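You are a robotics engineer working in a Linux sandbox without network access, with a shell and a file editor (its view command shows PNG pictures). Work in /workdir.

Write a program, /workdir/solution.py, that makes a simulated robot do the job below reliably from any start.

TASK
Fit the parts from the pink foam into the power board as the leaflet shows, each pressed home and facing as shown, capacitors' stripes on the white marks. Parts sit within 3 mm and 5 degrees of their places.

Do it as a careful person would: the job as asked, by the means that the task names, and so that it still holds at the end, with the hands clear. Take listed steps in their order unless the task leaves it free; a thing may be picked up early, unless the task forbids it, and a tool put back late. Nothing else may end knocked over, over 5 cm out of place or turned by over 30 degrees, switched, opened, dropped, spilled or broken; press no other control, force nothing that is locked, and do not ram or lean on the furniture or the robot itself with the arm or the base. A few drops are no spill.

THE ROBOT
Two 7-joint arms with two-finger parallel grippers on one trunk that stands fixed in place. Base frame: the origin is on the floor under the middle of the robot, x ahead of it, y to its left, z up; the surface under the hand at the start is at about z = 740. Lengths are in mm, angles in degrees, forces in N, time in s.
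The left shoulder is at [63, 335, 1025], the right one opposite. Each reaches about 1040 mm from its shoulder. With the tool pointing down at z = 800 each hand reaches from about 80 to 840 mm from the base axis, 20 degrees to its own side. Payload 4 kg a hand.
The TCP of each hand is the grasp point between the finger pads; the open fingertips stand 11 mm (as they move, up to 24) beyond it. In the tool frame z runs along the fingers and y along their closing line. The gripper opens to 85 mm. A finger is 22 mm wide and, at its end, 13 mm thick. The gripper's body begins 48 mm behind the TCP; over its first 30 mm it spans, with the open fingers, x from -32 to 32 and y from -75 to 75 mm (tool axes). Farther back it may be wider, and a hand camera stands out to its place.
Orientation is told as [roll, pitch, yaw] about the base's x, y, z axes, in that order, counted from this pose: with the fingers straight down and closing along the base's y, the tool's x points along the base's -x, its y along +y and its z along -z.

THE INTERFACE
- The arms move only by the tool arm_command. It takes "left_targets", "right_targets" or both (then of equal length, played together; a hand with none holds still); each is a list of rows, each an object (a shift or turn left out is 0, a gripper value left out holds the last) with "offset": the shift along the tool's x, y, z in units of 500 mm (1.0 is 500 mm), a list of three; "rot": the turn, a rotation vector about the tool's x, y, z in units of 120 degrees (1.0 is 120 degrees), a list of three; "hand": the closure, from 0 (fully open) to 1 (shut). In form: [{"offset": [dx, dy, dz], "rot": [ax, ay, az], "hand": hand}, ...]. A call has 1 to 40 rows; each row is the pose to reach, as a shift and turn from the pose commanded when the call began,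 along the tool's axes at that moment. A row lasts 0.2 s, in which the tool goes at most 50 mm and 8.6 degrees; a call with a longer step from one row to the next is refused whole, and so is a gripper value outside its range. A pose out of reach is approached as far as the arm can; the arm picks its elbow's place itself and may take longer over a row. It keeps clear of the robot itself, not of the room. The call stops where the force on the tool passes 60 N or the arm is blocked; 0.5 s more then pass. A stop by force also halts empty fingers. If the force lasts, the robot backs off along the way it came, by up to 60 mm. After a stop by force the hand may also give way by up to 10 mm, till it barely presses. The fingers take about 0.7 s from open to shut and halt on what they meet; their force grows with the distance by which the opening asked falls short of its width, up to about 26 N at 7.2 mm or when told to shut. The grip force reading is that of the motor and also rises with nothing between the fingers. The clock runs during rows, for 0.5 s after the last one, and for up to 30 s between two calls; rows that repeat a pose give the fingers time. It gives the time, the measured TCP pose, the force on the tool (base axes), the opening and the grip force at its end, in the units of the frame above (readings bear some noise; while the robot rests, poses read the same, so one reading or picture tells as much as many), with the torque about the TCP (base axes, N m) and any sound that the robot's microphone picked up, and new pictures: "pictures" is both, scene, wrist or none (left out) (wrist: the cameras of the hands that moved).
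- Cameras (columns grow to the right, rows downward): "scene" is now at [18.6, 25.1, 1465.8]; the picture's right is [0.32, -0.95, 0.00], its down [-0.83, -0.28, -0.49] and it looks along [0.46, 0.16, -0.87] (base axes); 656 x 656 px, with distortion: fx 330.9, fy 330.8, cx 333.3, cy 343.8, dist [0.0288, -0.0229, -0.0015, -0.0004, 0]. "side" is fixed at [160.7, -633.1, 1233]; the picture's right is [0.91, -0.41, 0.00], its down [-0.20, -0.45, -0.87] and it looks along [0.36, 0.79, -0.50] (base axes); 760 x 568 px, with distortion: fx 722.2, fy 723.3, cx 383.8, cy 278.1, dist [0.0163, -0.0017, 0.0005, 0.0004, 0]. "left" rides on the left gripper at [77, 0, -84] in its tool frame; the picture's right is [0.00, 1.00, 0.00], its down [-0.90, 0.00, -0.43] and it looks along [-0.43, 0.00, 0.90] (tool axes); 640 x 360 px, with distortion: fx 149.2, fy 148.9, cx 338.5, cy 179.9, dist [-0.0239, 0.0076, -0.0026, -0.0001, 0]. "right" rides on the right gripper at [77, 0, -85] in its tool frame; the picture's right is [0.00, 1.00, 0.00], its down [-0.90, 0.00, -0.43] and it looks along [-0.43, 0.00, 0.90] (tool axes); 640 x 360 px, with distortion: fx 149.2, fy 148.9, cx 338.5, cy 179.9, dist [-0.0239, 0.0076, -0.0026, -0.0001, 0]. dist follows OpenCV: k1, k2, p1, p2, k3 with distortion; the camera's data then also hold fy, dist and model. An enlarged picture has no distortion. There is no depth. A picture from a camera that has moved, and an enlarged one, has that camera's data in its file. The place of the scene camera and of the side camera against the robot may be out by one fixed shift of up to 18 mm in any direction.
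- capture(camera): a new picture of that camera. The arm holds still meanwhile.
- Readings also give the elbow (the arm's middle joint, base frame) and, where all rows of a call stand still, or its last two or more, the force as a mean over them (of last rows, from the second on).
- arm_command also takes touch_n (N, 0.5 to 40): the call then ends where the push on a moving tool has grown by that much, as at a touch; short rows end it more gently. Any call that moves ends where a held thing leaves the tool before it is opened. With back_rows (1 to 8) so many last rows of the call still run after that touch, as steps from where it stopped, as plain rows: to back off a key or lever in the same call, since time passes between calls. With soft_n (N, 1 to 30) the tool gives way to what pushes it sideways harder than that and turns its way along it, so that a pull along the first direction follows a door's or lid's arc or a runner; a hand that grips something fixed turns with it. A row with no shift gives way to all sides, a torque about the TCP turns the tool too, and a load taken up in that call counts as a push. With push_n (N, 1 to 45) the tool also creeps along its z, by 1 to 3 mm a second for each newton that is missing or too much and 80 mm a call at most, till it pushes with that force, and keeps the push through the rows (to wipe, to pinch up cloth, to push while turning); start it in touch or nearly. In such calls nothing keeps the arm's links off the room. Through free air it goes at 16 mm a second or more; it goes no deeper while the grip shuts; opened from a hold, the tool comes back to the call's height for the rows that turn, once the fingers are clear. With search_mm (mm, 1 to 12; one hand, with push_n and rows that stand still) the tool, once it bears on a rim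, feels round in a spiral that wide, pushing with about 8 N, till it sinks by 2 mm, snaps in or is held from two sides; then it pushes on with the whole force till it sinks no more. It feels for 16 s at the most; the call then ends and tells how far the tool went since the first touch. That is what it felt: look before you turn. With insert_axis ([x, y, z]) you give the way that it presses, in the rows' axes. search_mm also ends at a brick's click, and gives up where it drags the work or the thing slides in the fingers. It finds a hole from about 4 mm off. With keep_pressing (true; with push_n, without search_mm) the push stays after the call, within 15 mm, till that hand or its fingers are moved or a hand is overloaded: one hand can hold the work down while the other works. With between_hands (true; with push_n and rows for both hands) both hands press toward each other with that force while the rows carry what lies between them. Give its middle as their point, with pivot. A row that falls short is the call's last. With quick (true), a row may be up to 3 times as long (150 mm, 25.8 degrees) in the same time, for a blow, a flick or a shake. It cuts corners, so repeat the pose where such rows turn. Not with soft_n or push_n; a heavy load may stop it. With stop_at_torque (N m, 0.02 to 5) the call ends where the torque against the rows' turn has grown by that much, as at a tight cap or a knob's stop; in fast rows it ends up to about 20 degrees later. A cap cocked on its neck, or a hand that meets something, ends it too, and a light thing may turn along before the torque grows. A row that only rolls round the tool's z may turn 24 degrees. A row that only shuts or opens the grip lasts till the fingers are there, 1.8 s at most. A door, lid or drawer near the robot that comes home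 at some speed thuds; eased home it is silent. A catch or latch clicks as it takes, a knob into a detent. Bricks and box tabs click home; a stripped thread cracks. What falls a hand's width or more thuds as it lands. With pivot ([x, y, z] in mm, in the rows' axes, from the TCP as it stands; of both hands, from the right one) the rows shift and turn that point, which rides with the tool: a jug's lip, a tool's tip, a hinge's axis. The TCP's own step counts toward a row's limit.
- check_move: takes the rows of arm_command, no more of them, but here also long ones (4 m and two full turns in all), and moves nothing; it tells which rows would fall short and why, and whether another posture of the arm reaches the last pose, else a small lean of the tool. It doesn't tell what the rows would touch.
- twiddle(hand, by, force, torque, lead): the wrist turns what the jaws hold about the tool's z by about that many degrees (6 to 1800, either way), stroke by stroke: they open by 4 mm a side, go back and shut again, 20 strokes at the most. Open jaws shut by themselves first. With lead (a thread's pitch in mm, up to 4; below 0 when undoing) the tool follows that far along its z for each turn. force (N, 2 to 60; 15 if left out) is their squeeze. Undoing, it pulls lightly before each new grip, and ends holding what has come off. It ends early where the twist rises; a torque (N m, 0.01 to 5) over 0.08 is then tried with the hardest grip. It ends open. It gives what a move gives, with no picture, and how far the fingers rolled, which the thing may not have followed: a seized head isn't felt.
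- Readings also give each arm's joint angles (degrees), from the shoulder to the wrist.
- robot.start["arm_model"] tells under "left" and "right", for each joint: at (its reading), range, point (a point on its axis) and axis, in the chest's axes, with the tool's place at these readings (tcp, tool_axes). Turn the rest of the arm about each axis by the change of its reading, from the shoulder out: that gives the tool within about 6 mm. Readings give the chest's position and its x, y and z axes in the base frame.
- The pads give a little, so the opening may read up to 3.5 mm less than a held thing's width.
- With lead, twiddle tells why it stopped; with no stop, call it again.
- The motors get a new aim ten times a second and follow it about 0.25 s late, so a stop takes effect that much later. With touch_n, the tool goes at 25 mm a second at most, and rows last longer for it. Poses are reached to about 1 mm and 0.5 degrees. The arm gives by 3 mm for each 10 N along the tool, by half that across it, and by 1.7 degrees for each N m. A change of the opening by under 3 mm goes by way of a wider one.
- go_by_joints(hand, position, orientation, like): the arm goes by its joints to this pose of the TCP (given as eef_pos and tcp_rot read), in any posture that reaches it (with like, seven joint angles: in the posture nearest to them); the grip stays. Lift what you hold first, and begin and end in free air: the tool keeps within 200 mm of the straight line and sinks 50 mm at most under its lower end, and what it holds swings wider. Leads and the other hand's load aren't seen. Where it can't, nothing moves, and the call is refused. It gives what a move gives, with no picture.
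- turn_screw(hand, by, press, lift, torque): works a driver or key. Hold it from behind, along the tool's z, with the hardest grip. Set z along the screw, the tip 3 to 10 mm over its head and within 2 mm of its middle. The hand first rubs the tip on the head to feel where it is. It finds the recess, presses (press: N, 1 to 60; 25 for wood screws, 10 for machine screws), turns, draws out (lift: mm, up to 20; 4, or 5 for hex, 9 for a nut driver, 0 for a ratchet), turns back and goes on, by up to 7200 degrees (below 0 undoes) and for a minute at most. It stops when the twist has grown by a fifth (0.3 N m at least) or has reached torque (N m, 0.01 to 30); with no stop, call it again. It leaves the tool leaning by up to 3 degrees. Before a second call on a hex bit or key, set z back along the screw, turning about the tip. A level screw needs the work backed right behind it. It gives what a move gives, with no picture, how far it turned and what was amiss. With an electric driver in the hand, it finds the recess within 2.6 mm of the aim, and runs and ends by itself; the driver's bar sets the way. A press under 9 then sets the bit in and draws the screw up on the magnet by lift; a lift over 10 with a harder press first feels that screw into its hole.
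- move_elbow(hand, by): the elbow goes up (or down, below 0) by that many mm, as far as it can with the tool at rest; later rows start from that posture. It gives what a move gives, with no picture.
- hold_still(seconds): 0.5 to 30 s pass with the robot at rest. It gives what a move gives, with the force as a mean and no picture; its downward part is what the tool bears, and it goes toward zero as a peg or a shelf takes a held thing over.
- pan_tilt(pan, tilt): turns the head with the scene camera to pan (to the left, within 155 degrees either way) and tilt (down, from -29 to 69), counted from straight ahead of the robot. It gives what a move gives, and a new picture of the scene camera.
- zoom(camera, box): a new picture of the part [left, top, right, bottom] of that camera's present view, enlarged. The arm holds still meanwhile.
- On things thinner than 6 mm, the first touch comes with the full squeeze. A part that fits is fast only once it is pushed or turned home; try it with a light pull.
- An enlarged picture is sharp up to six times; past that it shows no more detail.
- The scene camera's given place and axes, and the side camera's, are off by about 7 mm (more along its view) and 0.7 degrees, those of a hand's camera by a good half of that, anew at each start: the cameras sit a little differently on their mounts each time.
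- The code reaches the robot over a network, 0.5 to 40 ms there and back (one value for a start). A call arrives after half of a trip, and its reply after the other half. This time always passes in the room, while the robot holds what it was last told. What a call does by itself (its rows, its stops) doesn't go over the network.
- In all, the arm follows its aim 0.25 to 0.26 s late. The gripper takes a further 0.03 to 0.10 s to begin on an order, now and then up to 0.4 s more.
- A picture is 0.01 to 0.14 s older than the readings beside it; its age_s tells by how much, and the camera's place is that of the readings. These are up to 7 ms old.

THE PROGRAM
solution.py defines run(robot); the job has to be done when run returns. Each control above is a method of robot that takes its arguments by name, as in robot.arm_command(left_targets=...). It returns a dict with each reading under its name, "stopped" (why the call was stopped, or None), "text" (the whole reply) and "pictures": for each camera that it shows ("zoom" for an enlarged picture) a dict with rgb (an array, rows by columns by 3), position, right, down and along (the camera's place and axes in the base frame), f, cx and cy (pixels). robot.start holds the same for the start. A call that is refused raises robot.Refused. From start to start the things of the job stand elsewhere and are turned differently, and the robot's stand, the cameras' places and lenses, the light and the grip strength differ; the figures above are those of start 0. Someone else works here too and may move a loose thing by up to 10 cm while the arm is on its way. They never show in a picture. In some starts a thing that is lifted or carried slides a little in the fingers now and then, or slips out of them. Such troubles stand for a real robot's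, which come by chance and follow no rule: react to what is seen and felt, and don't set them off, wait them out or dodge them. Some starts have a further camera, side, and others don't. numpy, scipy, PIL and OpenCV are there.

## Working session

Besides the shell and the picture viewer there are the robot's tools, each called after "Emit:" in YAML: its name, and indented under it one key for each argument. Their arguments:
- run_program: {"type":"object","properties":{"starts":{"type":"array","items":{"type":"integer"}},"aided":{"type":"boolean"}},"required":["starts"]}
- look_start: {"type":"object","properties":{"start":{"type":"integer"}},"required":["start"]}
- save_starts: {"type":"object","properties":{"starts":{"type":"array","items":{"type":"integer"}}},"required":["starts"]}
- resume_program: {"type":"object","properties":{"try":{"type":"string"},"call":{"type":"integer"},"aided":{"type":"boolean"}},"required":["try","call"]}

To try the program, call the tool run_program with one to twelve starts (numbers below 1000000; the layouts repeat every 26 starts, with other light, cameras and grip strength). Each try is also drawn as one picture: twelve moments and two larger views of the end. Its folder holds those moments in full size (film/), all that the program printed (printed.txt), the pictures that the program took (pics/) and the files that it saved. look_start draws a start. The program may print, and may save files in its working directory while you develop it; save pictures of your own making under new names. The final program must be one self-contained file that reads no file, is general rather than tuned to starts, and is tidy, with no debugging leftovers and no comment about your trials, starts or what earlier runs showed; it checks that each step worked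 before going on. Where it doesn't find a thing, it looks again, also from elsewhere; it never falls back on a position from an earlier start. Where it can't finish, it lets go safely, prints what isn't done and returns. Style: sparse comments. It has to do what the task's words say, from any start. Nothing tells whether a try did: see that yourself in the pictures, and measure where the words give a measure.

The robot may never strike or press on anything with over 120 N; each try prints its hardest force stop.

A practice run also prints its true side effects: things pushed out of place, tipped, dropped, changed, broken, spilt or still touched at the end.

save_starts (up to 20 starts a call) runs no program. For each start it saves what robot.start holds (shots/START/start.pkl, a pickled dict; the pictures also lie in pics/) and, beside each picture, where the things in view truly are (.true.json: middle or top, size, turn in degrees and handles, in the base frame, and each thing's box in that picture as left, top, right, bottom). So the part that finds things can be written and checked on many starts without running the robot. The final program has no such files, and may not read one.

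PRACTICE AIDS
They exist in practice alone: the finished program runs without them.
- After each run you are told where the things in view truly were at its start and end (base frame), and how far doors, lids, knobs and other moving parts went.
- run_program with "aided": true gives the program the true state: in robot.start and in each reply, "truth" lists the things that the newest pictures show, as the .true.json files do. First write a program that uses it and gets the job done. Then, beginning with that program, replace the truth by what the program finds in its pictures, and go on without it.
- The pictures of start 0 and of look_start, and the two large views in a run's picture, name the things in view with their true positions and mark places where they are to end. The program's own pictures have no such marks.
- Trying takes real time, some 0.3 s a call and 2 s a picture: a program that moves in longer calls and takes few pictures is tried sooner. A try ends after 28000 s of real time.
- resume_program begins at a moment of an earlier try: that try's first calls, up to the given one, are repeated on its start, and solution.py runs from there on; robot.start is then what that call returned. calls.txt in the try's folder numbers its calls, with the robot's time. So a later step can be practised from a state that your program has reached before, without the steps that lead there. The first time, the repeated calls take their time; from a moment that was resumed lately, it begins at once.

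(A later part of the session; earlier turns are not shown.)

Emit:
run_program:
  starts: [21,15,24,9,3,4,13,16,5,6,7,8]
  aided: true

```text
start 21: the program ran to its end; ended at 1362 s after 863 calls; force stops 0; side effects: none; picture: runs/017_start21/film.png
truly, at the start (base frame, mm): bare power board middle [440.0, 300.0, 755.0], turned -96.0 degrees; mains connector middle [522.0, -294.0, 745.0], turned 132.0 degrees; output connector middle [237.0, -167.0, 745.0], turned 14.0 degrees; mains capacitor middle [536.0, -30.0, 745.0], turned 149.0 degrees; mains capacitor middle [516.0, -112.0, 745.0], turned 20.0 degrees; film capacitor middle [291.0, 70.0, 744.0], turned 38.0 degrees; relay middle [219.0, -114.0, 747.0], turned 33.0 degrees; rectifier middle [393.0, -95.0, 760.0], turned -90.0 degrees; electrolytic capacitor middle [258.0, -228.0, 746.0], turned -89.0 degrees; electrolytic capacitor middle [231.0, -30.0, 746.0], turned 63.0 degrees; electrolytic capacitor middle [454.0, -265.0, 752.0], turned -6.0 degrees; electrolytic capacitor middle [385.0, -317.0, 748.0], turned 103.0 degrees; electrolytic capacitor middle [282.0, -310.0, 748.0], turned -44.0 degrees; line choke middle [308.0, -257.0, 762.0], turned 118.0 degrees; line choke middle [454.0, 44.0, 749.0], turned 25.0 degrees; standby transformer middle [248.0, 71.0, 751.0], turned -171.0 degrees
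truly, at the end (base frame, mm): bare power board middle [440.0, 300.0, 755.0], turned -96.0 degrees; mains connector middle [522.0, -294.0, 745.0], turned 132.0 degrees; output connector middle [237.0, -167.0, 745.0], turned 14.0 degrees; mains capacitor middle [531.0, -31.0, 745.0], turned 147.0 degrees; mains capacitor middle [516.0, -112.0, 745.0], turned 20.0 degrees; film capacitor middle [291.0, 70.0, 744.0], turned 38.0 degrees; relay middle [219.0, -114.0, 747.0], turned 33.0 degrees; rectifier middle [578.0, 34.0, 769.0], turned -119.0 degrees; electrolytic capacitor middle [258.0, -228.0, 746.0], turned -89.0 degrees; electrolytic capacitor middle [231.0, -30.0, 746.0], turned 63.0 degrees; electrolytic capacitor middle [458.0, -270.0, 748.0], turned -18.0 degrees; electrolytic capacitor middle [385.0, -317.0, 748.0], turned 103.0 degrees; electrolytic capacitor middle [282.0, -310.0, 748.0], turned -44.0 degrees; line choke middle [430.0, 400.0, 779.0], turned 84.0 degrees; line choke middle [512.0, 391.0, 779.0], turned -96.0 degrees; standby transformer middle [375.0, 278.0, 777.0], turned -96.0 degrees

start 15: the program ran to its end; ended at 970 s after 639 calls; force stops 0; side effects: pb relay0 on the floor; picture: runs/017_start15/film.png
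truly, at the start (base frame, mm): bare power board middle [532.0, 276.0, 755.0], turned -178.0 degrees; mains connector middle [679.0, -36.0, 745.0], turned 57.0 degrees; output connector middle [690.0, -86.0, 745.0], turned -33.0 degrees; mains capacitor middle [358.0, 192.0, 745.0], turned -7.0 degrees; mains capacitor middle [643.0, 133.0, 745.0], turned -93.0 degrees; film capacitor middle [394.0, 141.0, 744.0], turned -91.0 degrees; relay middle [353.0, -120.0, 747.0], turned -85.0 degrees; rectifier middle [493.0, 5.0, 760.0], turned -90.0 degrees; electrolytic capacitor middle [333.0, 105.0, 747.0], turned 133.0 degrees; electrolytic capacitor middle [552.0, -204.0, 747.0], turned -83.0 degrees; electrolytic capacitor middle [345.0, 81.0, 748.0], turned -18.0 degrees; electrolytic capacitor middle [654.0, 19.0, 748.0], turned -73.0 degrees; electrolytic capacitor middle [605.0, -80.0, 748.0], turned 7.0 degrees; line choke middle [678.0, 72.0, 749.0], turned -104.0 degrees; line choke middle [475.0, -172.0, 753.0], turned 3.0 degrees; standby transformer middle [449.0, 118.0, 759.0], turned 108.0 degrees
truly, at the end (base frame, mm): bare power board middle [529.0, 327.0, 755.0], turned -173.0 degrees; mains connector middle [689.0, -25.0, 745.0], turned 23.0 degrees; output connector middle [709.0, -82.0, 745.0], turned -80.0 degrees; mains capacitor middle [358.0, 192.0, 745.0], turned -7.0 degrees; mains capacitor middle [643.0, 133.0, 745.0], turned -93.0 degrees; film capacitor middle [394.0, 141.0, 744.0], turned -91.0 degrees; relay middle [165.0, -326.0, 10.0], turned -109.0 degrees; rectifier middle [537.0, -54.0, 743.0], turned -84.0 degrees; electrolytic capacitor middle [330.0, 108.0, 747.0], turned 133.0 degrees; electrolytic capacitor middle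 [552.0, -204.0, 747.0], turned -83.0 degrees; electrolytic capacitor middle [340.0, 83.0, 748.0], turned -18.0 degrees; electrolytic capacitor middle [656.0, 78.0, 748.0], turned -84.0 degrees; electrolytic capacitor middle [721.0, -52.0, 748.0], turned 7.0 degrees; line choke middle [624.0, 358.0, 779.0], turned 7.0 degrees; line choke middle [634.0, 277.0, 779.0], turned -173.0 degrees; standby transformer middle [494.0, 385.0, 777.0], turned -173.0 degrees

start 24: the program ran to its end; ended at 903 s after 626 calls; force stops 0; side effects: none; picture: runs/017_start24/film.png
truly, at the start (base frame, mm): bare power board middle [407.0, 124.0, 755.0], turned -88.0 degrees; mains connector middle [574.0, -208.0, 745.0], turned 90.0 degrees; output connector middle [273.0, -155.0, 745.0], turned 136.0 degrees; mains capacitor middle [263.0, -319.0, 745.0], turned -75.0 degrees; mains capacitor middle [339.0, -409.0, 745.0], turned 110.0 degrees; film capacitor middle [313.0, -353.0, 749.0], turned -102.0 degrees; relay middle [559.0, -374.0, 747.0], turned 14.0 degrees; rectifier middle [443.0, -195.0, 760.0], turned -90.0 degrees; electrolytic capacitor middle [568.0, -64.0, 747.0], turned 33.0 degrees; electrolytic capacitor middle [558.0, -311.0, 747.0], turned 58.0 degrees; electrolytic capacitor middle [598.0, 90.0, 748.0], turned -42.0 degrees; electrolytic capacitor middle [550.0, 13.0, 748.0], turned 138.0 degrees; electrolytic capacitor middle [352.0, -64.0, 748.0], turned -38.0 degrees; line choke middle [355.0, -259.0, 762.0], turned 83.0 degrees; line choke middle [453.0, -65.0, 749.0], turned 171.0 degrees; standby transformer middle [598.0, -254.0, 751.0], turned -5.0 degrees
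truly, at the end (base frame, mm): bare power board middle [407.0, 124.0, 755.0], turned -88.0 degrees; mains connector middle [580.0, -274.0, 745.0], turned 167.0 degrees; output connector middle [273.0, -155.0, 745.0], turned 136.0 degrees; mains capacitor middle [263.0, -319.0, 745.0], turned -75.0 degrees; mains capacitor middle [339.0, -409.0, 745.0], turned 110.0 degrees; film capacitor middle [310.0, -352.0, 744.0], turned -97.0 degrees; relay middle [559.0, -374.0, 747.0], turned 14.0 degrees; rectifier middle [527.0, -202.0, 743.0], turned -97.0 degrees; electrolytic capacitor middle [562.0, -68.0, 747.0], turned 33.0 degrees; electrolytic capacitor middle [558.0, -311.0, 747.0], turned 58.0 degrees; electrolytic capacitor middle [598.0, 90.0, 748.0], turned -42.0 degrees; electrolytic capacitor middle [550.0, 13.0, 748.0], turned 138.0 degrees; electrolytic capacitor middle [320.0, -32.0, 748.0], turned -54.0 degrees; line choke middle [465.0, 224.0, 779.0], turned 92.0 degrees; line choke middle [383.0, 221.0, 779.0], turned 92.0 degrees; standby transformer middle [602.0, -258.0, 751.0], turned -9.0 degrees

start 9: the program ran to its end; ended at 884 s after 542 calls; force stops 0; side effects: pb inlet0 on the floor; pb blue0 on the floor; pb blue1 on the floor; pb mains1 on the floor; picture: runs/017_start9/film.png
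truly, at the start (base frame, mm): bare power board middle [661.0, 229.0, 755.0], turned -72.0 degrees; mains connector middle [478.0, -227.0, 745.0], turned -31.0 degrees; output connector middle [549.0, 28.0, 745.0], turned 81.0 degrees; mains capacitor middle [775.0, -73.0, 745.0], turned -112.0 degrees; mains capacitor middle [486.0, -11.0, 745.0], turned -150.0 degrees; film capacitor middle [509.0, -197.0, 744.0], turned 89.0 degrees; relay middle [541.0, -409.0, 747.0], turned -80.0 degrees; rectifier middle [643.0, -145.0, 760.0], turned -90.0 degrees; electrolytic capacitor middle [489.0, -93.0, 746.0], turned -14.0 degrees; electrolytic capacitor middle [472.0, -82.0, 746.0], turned 160.0 degrees; electrolytic capacitor middle [474.0, -204.0, 748.0], turned 56.0 degrees; electrolytic capacitor middle [590.0, -19.0, 748.0], turned 5.0 degrees; electrolytic capacitor middle [745.0, -269.0, 748.0], turned -136.0 degrees; line choke middle [727.0, -204.0, 763.0], turned -162.0 degrees; line choke middle [742.0, 34.0, 749.0], turned -78.0 degrees; standby transformer middle [525.0, 35.0, 751.0], turned -68.0 degrees
truly, at the end (base frame, mm): bare power board middle [661.0, 229.0, 755.0], turned -72.0 degrees; mains connector middle [151.0, 365.0, 5.0], turned 63.0 degrees; output connector middle [480.0, 58.0, 745.0], turned 52.0 degrees; mains capacitor middle [775.0, -73.0, 745.0], turned -112.0 degrees; mains capacitor middle [213.0, -70.0, 5.0], turned 145.0 degrees; film capacitor middle [508.0, -195.0, 744.0], turned 90.0 degrees; relay middle [541.0, -409.0, 747.0], turned -80.0 degrees; rectifier middle [446.0, -105.0, 761.0], turned -80.0 degrees; electrolytic capacitor middle [370.0, -504.0, 7.0], turned 10.0 degrees; electrolytic capacitor middle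 [-1447.0, -974.0, 7.0], turned -179.0 degrees; electrolytic capacitor middle [83.0, -153.0, 54.0], turned -82.0 degrees; electrolytic capacitor middle [603.0, 26.0, 748.0], turned -13.0 degrees; electrolytic capacitor middle [745.0, -269.0, 748.0], turned -136.0 degrees; line choke middle [690.0, 342.0, 779.0], turned -72.0 degrees; line choke middle [612.0, 316.0, 779.0], turned 108.0 degrees; standby transformer middle [611.0, 183.0, 777.0], turned -72.0 degrees
not fitted: mains connector, output connector, film capacitor, mains capacitor, mains capacitor, rectifier, relay, blue capacitor, blue capacitor, green capacitor, green capacitor, green capacitor

start 3: the program ran to its end; ended at 823 s after 583 calls; force stops 0; side effects: none; picture: runs/017_start3/film.png
truly, at the start (base frame, mm): bare power board middle [423.0, 320.0, 755.0], turned -173.0 degrees; mains connector middle [299.0, -2.0, 745.0], turned -57.0 degrees; output connector middle [327.0, 84.0, 745.0], turned 47.0 degrees; mains capacitor middle [284.0, -136.0, 745.0], turned 123.0 degrees; mains capacitor middle [477.0, -206.0, 760.0], turned -28.0 degrees; film capacitor middle [586.0, -79.0, 744.0], turned 99.0 degrees; relay middle [337.0, 140.0, 747.0], turned -6.0 degrees; rectifier middle [443.0, -45.0, 760.0], turned -90.0 degrees; electrolytic capacitor middle [547.0, 20.0, 746.0], turned 39.0 degrees; electrolytic capacitor middle [289.0, 127.0, 746.0], turned 31.0 degrees; electrolytic capacitor middle [291.0, 52.0, 748.0], turned -74.0 degrees; electrolytic capacitor middle [289.0, -99.0, 748.0], turned -155.0 degrees; electrolytic capacitor middle [321.0, -309.0, 748.0], turned -139.0 degrees; line choke middle [621.0, 66.0, 749.0], turned -87.0 degrees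; line choke middle [567.0, -51.0, 749.0], turned -118.0 degrees; standby transformer middle [411.0, 99.0, 751.0], turned -92.0 degrees
truly, at the end (base frame, mm): bare power board middle [423.0, 320.0, 755.0], turned -173.0 degrees; mains connector middle [299.0, -2.0, 745.0], turned -57.0 degrees; output connector middle [327.0, 84.0, 745.0], turned 47.0 degrees; mains capacitor middle [284.0, -136.0, 745.0], turned 123.0 degrees; mains capacitor middle [478.0, -206.0, 759.0], turned -28.0 degrees; film capacitor middle [586.0, -79.0, 744.0], turned 99.0 degrees; relay middle [337.0, 140.0, 747.0], turned -6.0 degrees; rectifier middle [443.0, -45.0, 760.0], turned -90.0 degrees; electrolytic capacitor middle [547.0, 20.0, 746.0], turned 39.0 degrees; electrolytic capacitor middle [289.0, 127.0, 746.0], turned 31.0 degrees; electrolytic capacitor middle [291.0, 52.0, 748.0], turned -74.0 degrees; electrolytic capacitor middle [289.0, -99.0, 748.0], turned -155.0 degrees; electrolytic capacitor middle [321.0, -309.0, 748.0], turned -139.0 degrees; line choke middle [528.0, 270.0, 779.0], turned 7.0 degrees; line choke middle [519.0, 351.0, 779.0], turned 7.0 degrees; standby transformer middle [389.0, 378.0, 777.0], turned -173.0 degrees
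not fitted: mains connector, output connector, film capacitor, mains capacitor, mains capacitor, rectifier, relay, blue capacitor, blue capacitor, green capacitor, green capacitor, green capacitor

start 4: the program ran to its end; ended at 677 s after 493 calls; force stops 0; side effects: none; picture: runs/017_start4/film.png
truly, at the start (base frame, mm): bare power board middle [459.0, 293.0, 755.0], turned 95.0 degrees; mains connector middle [504.0, 40.0, 745.0], turned -8.0 degrees; output connector middle [486.0, 65.0, 745.0], turned -59.0 degrees; mains capacitor middle [642.0, -143.0, 745.0], turned -15.0 degrees; mains capacitor middle [364.0, 104.0, 745.0], turned -108.0 degrees; film capacitor middle [347.0, -115.0, 744.0], turned 176.0 degrees; relay middle [317.0, -3.0, 747.0], turned 144.0 degrees; rectifier middle [493.0, -95.0, 760.0], turned -90.0 degrees; electrolytic capacitor middle [402.0, 113.0, 747.0], turned 9.0 degrees; electrolytic capacitor middle [649.0, -78.0, 747.0], turned -45.0 degrees; electrolytic capacitor middle [344.0, 58.0, 748.0], turned -84.0 degrees; electrolytic capacitor middle [387.0, 14.0, 763.0], turned -29.0 degrees; electrolytic capacitor middle [344.0, -277.0, 748.0], turned -175.0 degrees; line choke middle [572.0, 37.0, 749.0], turned -180.0 degrees; line choke middle [345.0, -235.0, 749.0], turned 98.0 degrees; standby transformer middle [500.0, -285.0, 751.0], turned -95.0 degrees
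truly, at the end (base frame, mm): bare power board middle [459.0, 293.0, 755.0], turned 95.0 degrees; mains connector middle [504.0, 40.0, 745.0], turned -8.0 degrees; output connector middle [486.0, 65.0, 745.0], turned -59.0 degrees; mains capacitor middle [642.0, -143.0, 745.0], turned -15.0 degrees; mains capacitor middle [364.0, 104.0, 745.0], turned -108.0 degrees; film capacitor middle [347.0, -115.0, 744.0], turned 176.0 degrees; relay middle [317.0, -3.0, 747.0], turned 144.0 degrees; rectifier middle [493.0, -95.0, 760.0], turned -90.0 degrees; electrolytic capacitor middle [402.0, 113.0, 747.0], turned 9.0 degrees; electrolytic capacitor middle [649.0, -78.0, 747.0], turned -45.0 degrees; electrolytic capacitor middle [344.0, 58.0, 748.0], turned -84.0 degrees; electrolytic capacitor middle [387.0, 14.0, 763.0], turned -29.0 degrees; electrolytic capacitor middle [344.0, -277.0, 748.0], turned -175.0 degrees; line choke middle [406.0, 191.0, 779.0], turned -85.0 degrees; line choke middle [488.0, 197.0, 779.0], turned -85.0 degrees; standby transformer middle [518.0, 327.0, 777.0], turned 95.0 degrees
not fitted: mains connector, output connector, film capacitor, mains capacitor, mains capacitor, rectifier, relay, blue capacitor, blue capacitor, green capacitor, green capacitor, green capacitor

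start 13: the program ran to its end; ended at 945 s after 701 calls; force stops 0; side effects: pb sink0 on the floor; picture: runs/017_start13/film.png
truly, at the start (base frame, mm): bare power board middle [420.0, 337.0, 755.0], turned -90.0 degrees; mains connector middle [314.0, -14.0, 745.0], turned 177.0 degrees; output connector middle [527.0, -99.0, 756.0], turned 28.0 degrees; mains capacitor middle [288.0, 34.0, 745.0], turned 175.0 degrees; mains capacitor middle [317.0, -221.0, 745.0], turned 169.0 degrees; film capacitor middle [564.0, -155.0, 744.0], turned -134.0 degrees; relay middle [266.0, -105.0, 747.0], turned 123.0 degrees; rectifier middle [443.0, 5.0, 760.0], turned -90.0 degrees; electrolytic capacitor middle [589.0, 245.0, 747.0], turned 18.0 degrees; electrolytic capacitor middle [373.0, 152.0, 747.0], turned 52.0 degrees; electrolytic capacitor middle [576.0, -190.0, 748.0], turned -85.0 degrees; electrolytic capacitor middle [542.0, -67.0, 748.0], turned -151.0 degrees; electrolytic capacitor middle [557.0, 5.0, 748.0], turned 10.0 degrees; line choke middle [465.0, 170.0, 749.0], turned 52.0 degrees; line choke middle [277.0, 61.0, 754.0], turned 84.0 degrees; standby transformer middle [524.0, 168.0, 751.0], turned 55.0 degrees
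truly, at the end (base frame, mm): bare power board middle [420.0, 337.0, 755.0], turned -90.0 degrees; mains connector middle [358.0, 439.0, 773.0], turned 90.0 degrees; output connector middle [441.0, 232.0, 773.0], turned -90.0 degrees; mains capacitor middle [279.0, 32.0, 745.0], turned -176.0 degrees; mains capacitor middle [358.0, 401.0, 776.0], turned 90.0 degrees; film capacitor middle [400.0, 386.0, 775.0], turned -90.0 degrees; relay middle [266.0, -105.0, 747.0], turned 123.0 degrees; rectifier middle [346.0, 87.0, 773.0], turned -99.0 degrees; electrolytic capacitor middle [589.0, 245.0, 747.0], turned 18.0 degrees; electrolytic capacitor middle [397.0, 191.0, 746.0], turned -97.0 degrees; electrolytic capacitor middle [576.0, -190.0, 748.0], turned -85.0 degrees; electrolytic capacitor middle [542.0, -67.0, 748.0], turned -151.0 degrees; electrolytic capacitor middle [557.0, 5.0, 748.0], turned 10.0 degrees; line choke middle [469.0, 182.0, 749.0], turned 67.0 degrees; line choke middle [256.0, 70.0, 749.0], turned 87.0 degrees; standby transformer middle [524.0, 168.0, 751.0], turned 55.0 degrees

start 16: the program ran to its end; ended at 1780 s after 1284 calls; force stops 0; side effects: none; picture: runs/017_start16/film.png
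truly, at the start (base frame, mm): bare power board middle [562.0, 257.0, 755.0], turned -113.0 degrees; mains connector middle [438.0, -336.0, 745.0], turned 161.0 degrees; output connector middle [586.0, -337.0, 745.0], turned 99.0 degrees; mains capacitor middle [552.0, 30.0, 745.0], turned 103.0 degrees; mains capacitor middle [438.0, 7.0, 745.0], turned 130.0 degrees; film capacitor middle [742.0, -19.0, 744.0], turned 99.0 degrees; relay middle [462.0, -259.0, 747.0], turned 3.0 degrees; rectifier middle [593.0, -95.0, 760.0], turned -90.0 degrees; electrolytic capacitor middle [454.0, -33.0, 746.0], turned -91.0 degrees; electrolytic capacitor middle [453.0, -152.0, 747.0], turned -97.0 degrees; electrolytic capacitor middle [424.0, -195.0, 748.0], turned 97.0 degrees; electrolytic capacitor middle [721.0, -4.0, 748.0], turned -62.0 degrees; electrolytic capacitor middle [689.0, -211.0, 748.0], turned 95.0 degrees; line choke middle [415.0, -84.0, 749.0], turned 58.0 degrees; line choke middle [526.0, 58.0, 749.0], turned -65.0 degrees; standby transformer middle [578.0, -307.0, 751.0], turned -84.0 degrees
truly, at the end (base frame, mm): bare power board middle [562.0, 257.0, 755.0], turned -113.0 degrees; mains connector middle [545.0, 377.0, 773.0], turned 67.0 degrees; output connector middle [540.0, 154.0, 773.0], turned 67.0 degrees; mains capacitor middle [529.0, 340.0, 776.0], turned -113.0 degrees; mains capacitor middle [618.0, 340.0, 776.0], turned -113.0 degrees; film capacitor middle [563.0, 311.0, 775.0], turned -113.0 degrees; relay middle [512.0, 298.0, 777.0], turned 67.0 degrees; rectifier middle [638.0, 279.0, 777.0], turned -113.0 degrees; electrolytic capacitor middle [479.0, 219.0, 778.0], turned -113.0 degrees; electrolytic capacitor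 middle [465.0, 187.0, 777.0], turned -113.0 degrees; electrolytic capacitor middle [518.0, 204.0, 780.0], turned -113.0 degrees; electrolytic capacitor middle [504.0, 171.0, 780.0], turned -113.0 degrees; electrolytic capacitor middle [555.0, 188.0, 780.0], turned -113.0 degrees; line choke middle [581.0, 356.0, 780.0], turned 67.0 degrees; line choke middle [657.0, 324.0, 780.0], turned -113.0 degrees; standby transformer middle [494.0, 256.0, 777.0], turned -113.0 degrees

start 5: the program ran to its end; ended at 1275 s after 561 calls; force stops 0; side effects: none; picture: runs/017_start5/film.png
truly, at the start (base frame, mm): bare power board middle [455.0, 186.0, 755.0], turned -84.0 degrees; mains connector middle [611.0, -235.0, 745.0], turned 23.0 degrees; output connector middle [315.0, 17.0, 745.0], turned -22.0 degrees; mains capacitor middle [585.0, -164.0, 745.0], turned -143.0 degrees; mains capacitor middle [591.0, -67.0, 745.0], turned 15.0 degrees; film capacitor middle [513.0, -380.0, 744.0], turned -72.0 degrees; relay middle [310.0, -371.0, 747.0], turned 141.0 degrees; rectifier middle [443.0, -145.0, 760.0], turned -90.0 degrees; electrolytic capacitor middle [280.0, -244.0, 747.0], turned 136.0 degrees; electrolytic capacitor middle [536.0, -167.0, 746.0], turned -156.0 degrees; electrolytic capacitor middle [402.0, 21.0, 748.0], turned -77.0 degrees; electrolytic capacitor middle [274.0, 64.0, 748.0], turned 54.0 degrees; electrolytic capacitor middle [546.0, -10.0, 748.0], turned 141.0 degrees; line choke middle [283.0, -175.0, 749.0], turned 26.0 degrees; line choke middle [456.0, -9.0, 749.0], turned 163.0 degrees; standby transformer middle [386.0, -308.0, 760.0], turned 72.0 degrees
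truly, at the end (base frame, mm): bare power board middle [455.0, 186.0, 755.0], turned -84.0 degrees; mains connector middle [611.0, -235.0, 745.0], turned 23.0 degrees; output connector middle [315.0, 17.0, 745.0], turned -22.0 degrees; mains capacitor middle [585.0, -164.0, 745.0], turned -143.0 degrees; mains capacitor middle [591.0, -67.0, 745.0], turned 15.0 degrees; film capacitor middle [513.0, -380.0, 744.0], turned -72.0 degrees; relay middle [310.0, -371.0, 747.0], turned 141.0 degrees; rectifier middle [443.0, -145.0, 760.0], turned -90.0 degrees; electrolytic capacitor middle [280.0, -244.0, 747.0], turned 136.0 degrees; electrolytic capacitor middle [536.0, -167.0, 746.0], turned -156.0 degrees; electrolytic capacitor middle [402.0, 21.0, 748.0], turned -77.0 degrees; electrolytic capacitor middle [274.0, 64.0, 748.0], turned 54.0 degrees; electrolytic capacitor middle [546.0, -10.0, 748.0], turned 141.0 degrees; line choke middle [283.0, -175.0, 749.0], turned 26.0 degrees; line choke middle [456.0, -9.0, 749.0], turned 163.0 degrees; standby transformer middle [386.0, -308.0, 760.0], turned 72.0 degrees
stopped: a step of the leaflet could not be finished
not fitted: mains connector, output connector, film capacitor, mains capacitor, mains capacitor, rectifier, relay, blue capacitor, blue capacitor, green capacitor, green capacitor, green capacitor, line choke, line choke, standby transformer, main transformer, heat sink, heat sink, bulk capacitor

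start 6: the program ran to its end; ended at 1682 s after 1189 calls; force stops 0; side effects: none; picture: runs/017_start6/film.png
truly, at the start (base frame, mm): bare power board middle [373.0, 259.0, 755.0], turned -88.0 degrees; mains connector middle [242.0, -33.0, 745.0], turned -127.0 degrees; output connector middle [517.0, -238.0, 745.0], turned 9.0 degrees; mains capacitor middle [474.0, 86.0, 745.0], turned 8.0 degrees; mains capacitor middle [234.0, -215.0, 745.0], turned 115.0 degrees; film capacitor middle [538.0, -166.0, 744.0], turned 178.0 degrees; relay middle [394.0, -281.0, 747.0], turned 88.0 degrees; rectifier middle [393.0, -45.0, 760.0], turned -90.0 degrees; electrolytic capacitor middle [536.0, 108.0, 746.0], turned -172.0 degrees; electrolytic capacitor middle [510.0, -195.0, 747.0], turned -94.0 degrees; electrolytic capacitor middle [239.0, -141.0, 748.0], turned 88.0 degrees; electrolytic capacitor middle [243.0, 30.0, 748.0], turned -94.0 degrees; electrolytic capacitor middle [318.0, -244.0, 748.0], turned -88.0 degrees; line choke middle [357.0, -233.0, 749.0], turned 105.0 degrees; line choke middle [255.0, 64.0, 749.0], turned -171.0 degrees; standby transformer middle [514.0, -110.0, 751.0], turned 89.0 degrees
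truly, at the end (base frame, mm): bare power board middle [373.0, 259.0, 755.0], turned -88.0 degrees; mains connector middle [308.0, 359.0, 773.0], turned -88.0 degrees; output connector middle [397.0, 155.0, 774.0], turned -88.0 degrees; mains capacitor middle [390.0, 357.0, 776.0], turned 92.0 degrees; mains capacitor middle [309.0, 321.0, 776.0], turned 92.0 degrees; film capacitor middle [352.0, 308.0, 775.0], turned 92.0 degrees; relay middle [311.0, 275.0, 777.0], turned -88.0 degrees; rectifier middle [434.0, 311.0, 777.0], turned 92.0 degrees; electrolytic capacitor middle [315.0, 154.0, 778.0], turned -88.0 degrees; electrolytic capacitor middle [314.0, 188.0, 778.0], turned -88.0 degrees; electrolytic capacitor middle [356.0, 192.0, 780.0], turned -88.0 degrees; electrolytic capacitor middle [357.0, 156.0, 780.0], turned -88.0 degrees; electrolytic capacitor middle [396.0, 193.0, 780.0], turned -88.0 degrees; line choke middle [350.0, 356.0, 779.0], turned -88.0 degrees; line choke middle [432.0, 359.0, 779.0], turned -88.0 degrees; standby transformer middle [313.0, 229.0, 777.0], turned -88.0 degrees
all parts are fitted

start 7: the program ran to its end; ended at 1700 s after 1205 calls; force stops 0; side effects: none; picture: runs/017_start7/film.png
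truly, at the start (base frame, mm): bare power board middle [409.0, 297.0, 755.0], turned -174.0 degrees; mains connector middle [238.0, -148.0, 745.0], turned -136.0 degrees; output connector middle [237.0, 57.0, 745.0], turned -73.0 degrees; mains capacitor middle [353.0, -45.0, 759.0], turned -90.0 degrees; mains capacitor middle [312.0, -264.0, 745.0], turned 163.0 degrees; film capacitor middle [482.0, 86.0, 744.0], turned 3.0 degrees; relay middle [353.0, -225.0, 747.0], turned -19.0 degrees; rectifier middle [393.0, -45.0, 760.0], turned -90.0 degrees; electrolytic capacitor middle [545.0, 145.0, 747.0], turned -30.0 degrees; electrolytic capacitor middle [247.0, 108.0, 746.0], turned 84.0 degrees; electrolytic capacitor middle [283.0, 137.0, 748.0], turned 134.0 degrees; electrolytic capacitor middle [287.0, -237.0, 748.0], turned 160.0 degrees; electrolytic capacitor middle [220.0, -84.0, 748.0], turned 109.0 degrees; line choke middle [524.0, 80.0, 749.0], turned -1.0 degrees; line choke middle [550.0, -52.0, 749.0], turned 10.0 degrees; standby transformer middle [425.0, -218.0, 751.0], turned 13.0 degrees
truly, at the end (base frame, mm): bare power board middle [409.0, 297.0, 755.0], turned -174.0 degrees; mains connector middle [506.0, 370.0, 774.0], turned 6.0 degrees; output connector middle [309.0, 267.0, 774.0], turned -174.0 degrees; mains capacitor middle [509.0, 288.0, 776.0], turned -174.0 degrees; mains capacitor middle [467.0, 366.0, 776.0], turned -174.0 degrees; film capacitor middle [457.0, 322.0, 775.0], turned -174.0 degrees; relay middle [421.0, 361.0, 777.0], turned 6.0 degrees; rectifier middle [466.0, 241.0, 777.0], turned 6.0 degrees; electrolytic capacitor middle [302.0, 348.0, 778.0], turned -174.0 degrees; electrolytic capacitor middle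 [336.0, 352.0, 778.0], turned -174.0 degrees; electrolytic capacitor middle [342.0, 310.0, 780.0], turned -174.0 degrees; electrolytic capacitor middle [346.0, 271.0, 780.0], turned -174.0 degrees; electrolytic capacitor middle [306.0, 307.0, 780.0], turned -174.0 degrees; line choke middle [514.0, 246.0, 779.0], turned 6.0 degrees; line choke middle [505.0, 328.0, 779.0], turned 6.0 degrees; standby transformer middle [375.0, 356.0, 777.0], turned -174.0 degrees
all parts are fitted

start 8: the program ran to its end; ended at 1763 s after 1253 calls; force stops 0; side effects: none; picture: runs/017_start8/film.png
truly, at the start (base frame, mm): bare power board middle [400.0, 240.0, 755.0], turned -16.0 degrees; mains connector middle [423.0, -298.0, 745.0], turned 159.0 degrees; output connector middle [222.0, -128.0, 745.0], turned 5.0 degrees; mains capacitor middle [302.0, 46.0, 745.0], turned -95.0 degrees; mains capacitor middle [487.0, -174.0, 745.0], turned 57.0 degrees; film capacitor middle [293.0, -298.0, 744.0], turned 128.0 degrees; relay middle [538.0, -112.0, 747.0], turned 1.0 degrees; rectifier middle [393.0, -95.0, 760.0], turned -90.0 degrees; electrolytic capacitor middle [511.0, -41.0, 746.0], turned 91.0 degrees; electrolytic capacitor middle [347.0, -261.0, 754.0], turned -40.0 degrees; electrolytic capacitor middle [505.0, -26.0, 748.0], turned 114.0 degrees; electrolytic capacitor middle [234.0, -13.0, 748.0], turned 8.0 degrees; electrolytic capacitor middle [499.0, -109.0, 748.0], turned 15.0 degrees; line choke middle [534.0, -62.0, 749.0], turned -43.0 degrees; line choke middle [348.0, -347.0, 749.0], turned -94.0 degrees; standby transformer middle [480.0, 30.0, 751.0], turned 172.0 degrees
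truly, at the end (base frame, mm): bare power board middle [400.0, 240.0, 755.0], turned -16.0 degrees; mains connector middle [284.0, 208.0, 773.0], turned -16.0 degrees; output connector middle [504.0, 232.0, 774.0], turned 164.0 degrees; mains capacitor middle [311.0, 286.0, 776.0], turned -16.0 degrees; mains capacitor middle [321.0, 198.0, 776.0], turned -16.0 degrees; film capacitor middle [346.0, 234.0, 775.0], turned -16.0 degrees; relay middle [366.0, 185.0, 777.0], turned -16.0 degrees; rectifier middle [368.0, 313.0, 777.0], turned 164.0 degrees; electrolytic capacitor middle [481.0, 153.0, 778.0], turned -16.0 degrees; electrolytic capacitor middle [448.0, 162.0, 778.0], turned -16.0 degrees; electrolytic capacitor middle [458.0, 203.0, 780.0], turned -16.0 degrees; electrolytic capacitor middle [492.0, 193.0, 780.0], turned -16.0 degrees; electrolytic capacitor middle [469.0, 242.0, 780.0], turned -16.0 degrees; line choke middle [322.0, 326.0, 779.0], turned -16.0 degrees; line choke middle [300.0, 248.0, 779.0], turned 164.0 degrees; standby transformer middle [410.0, 173.0, 777.0], turned -16.0 degrees
```

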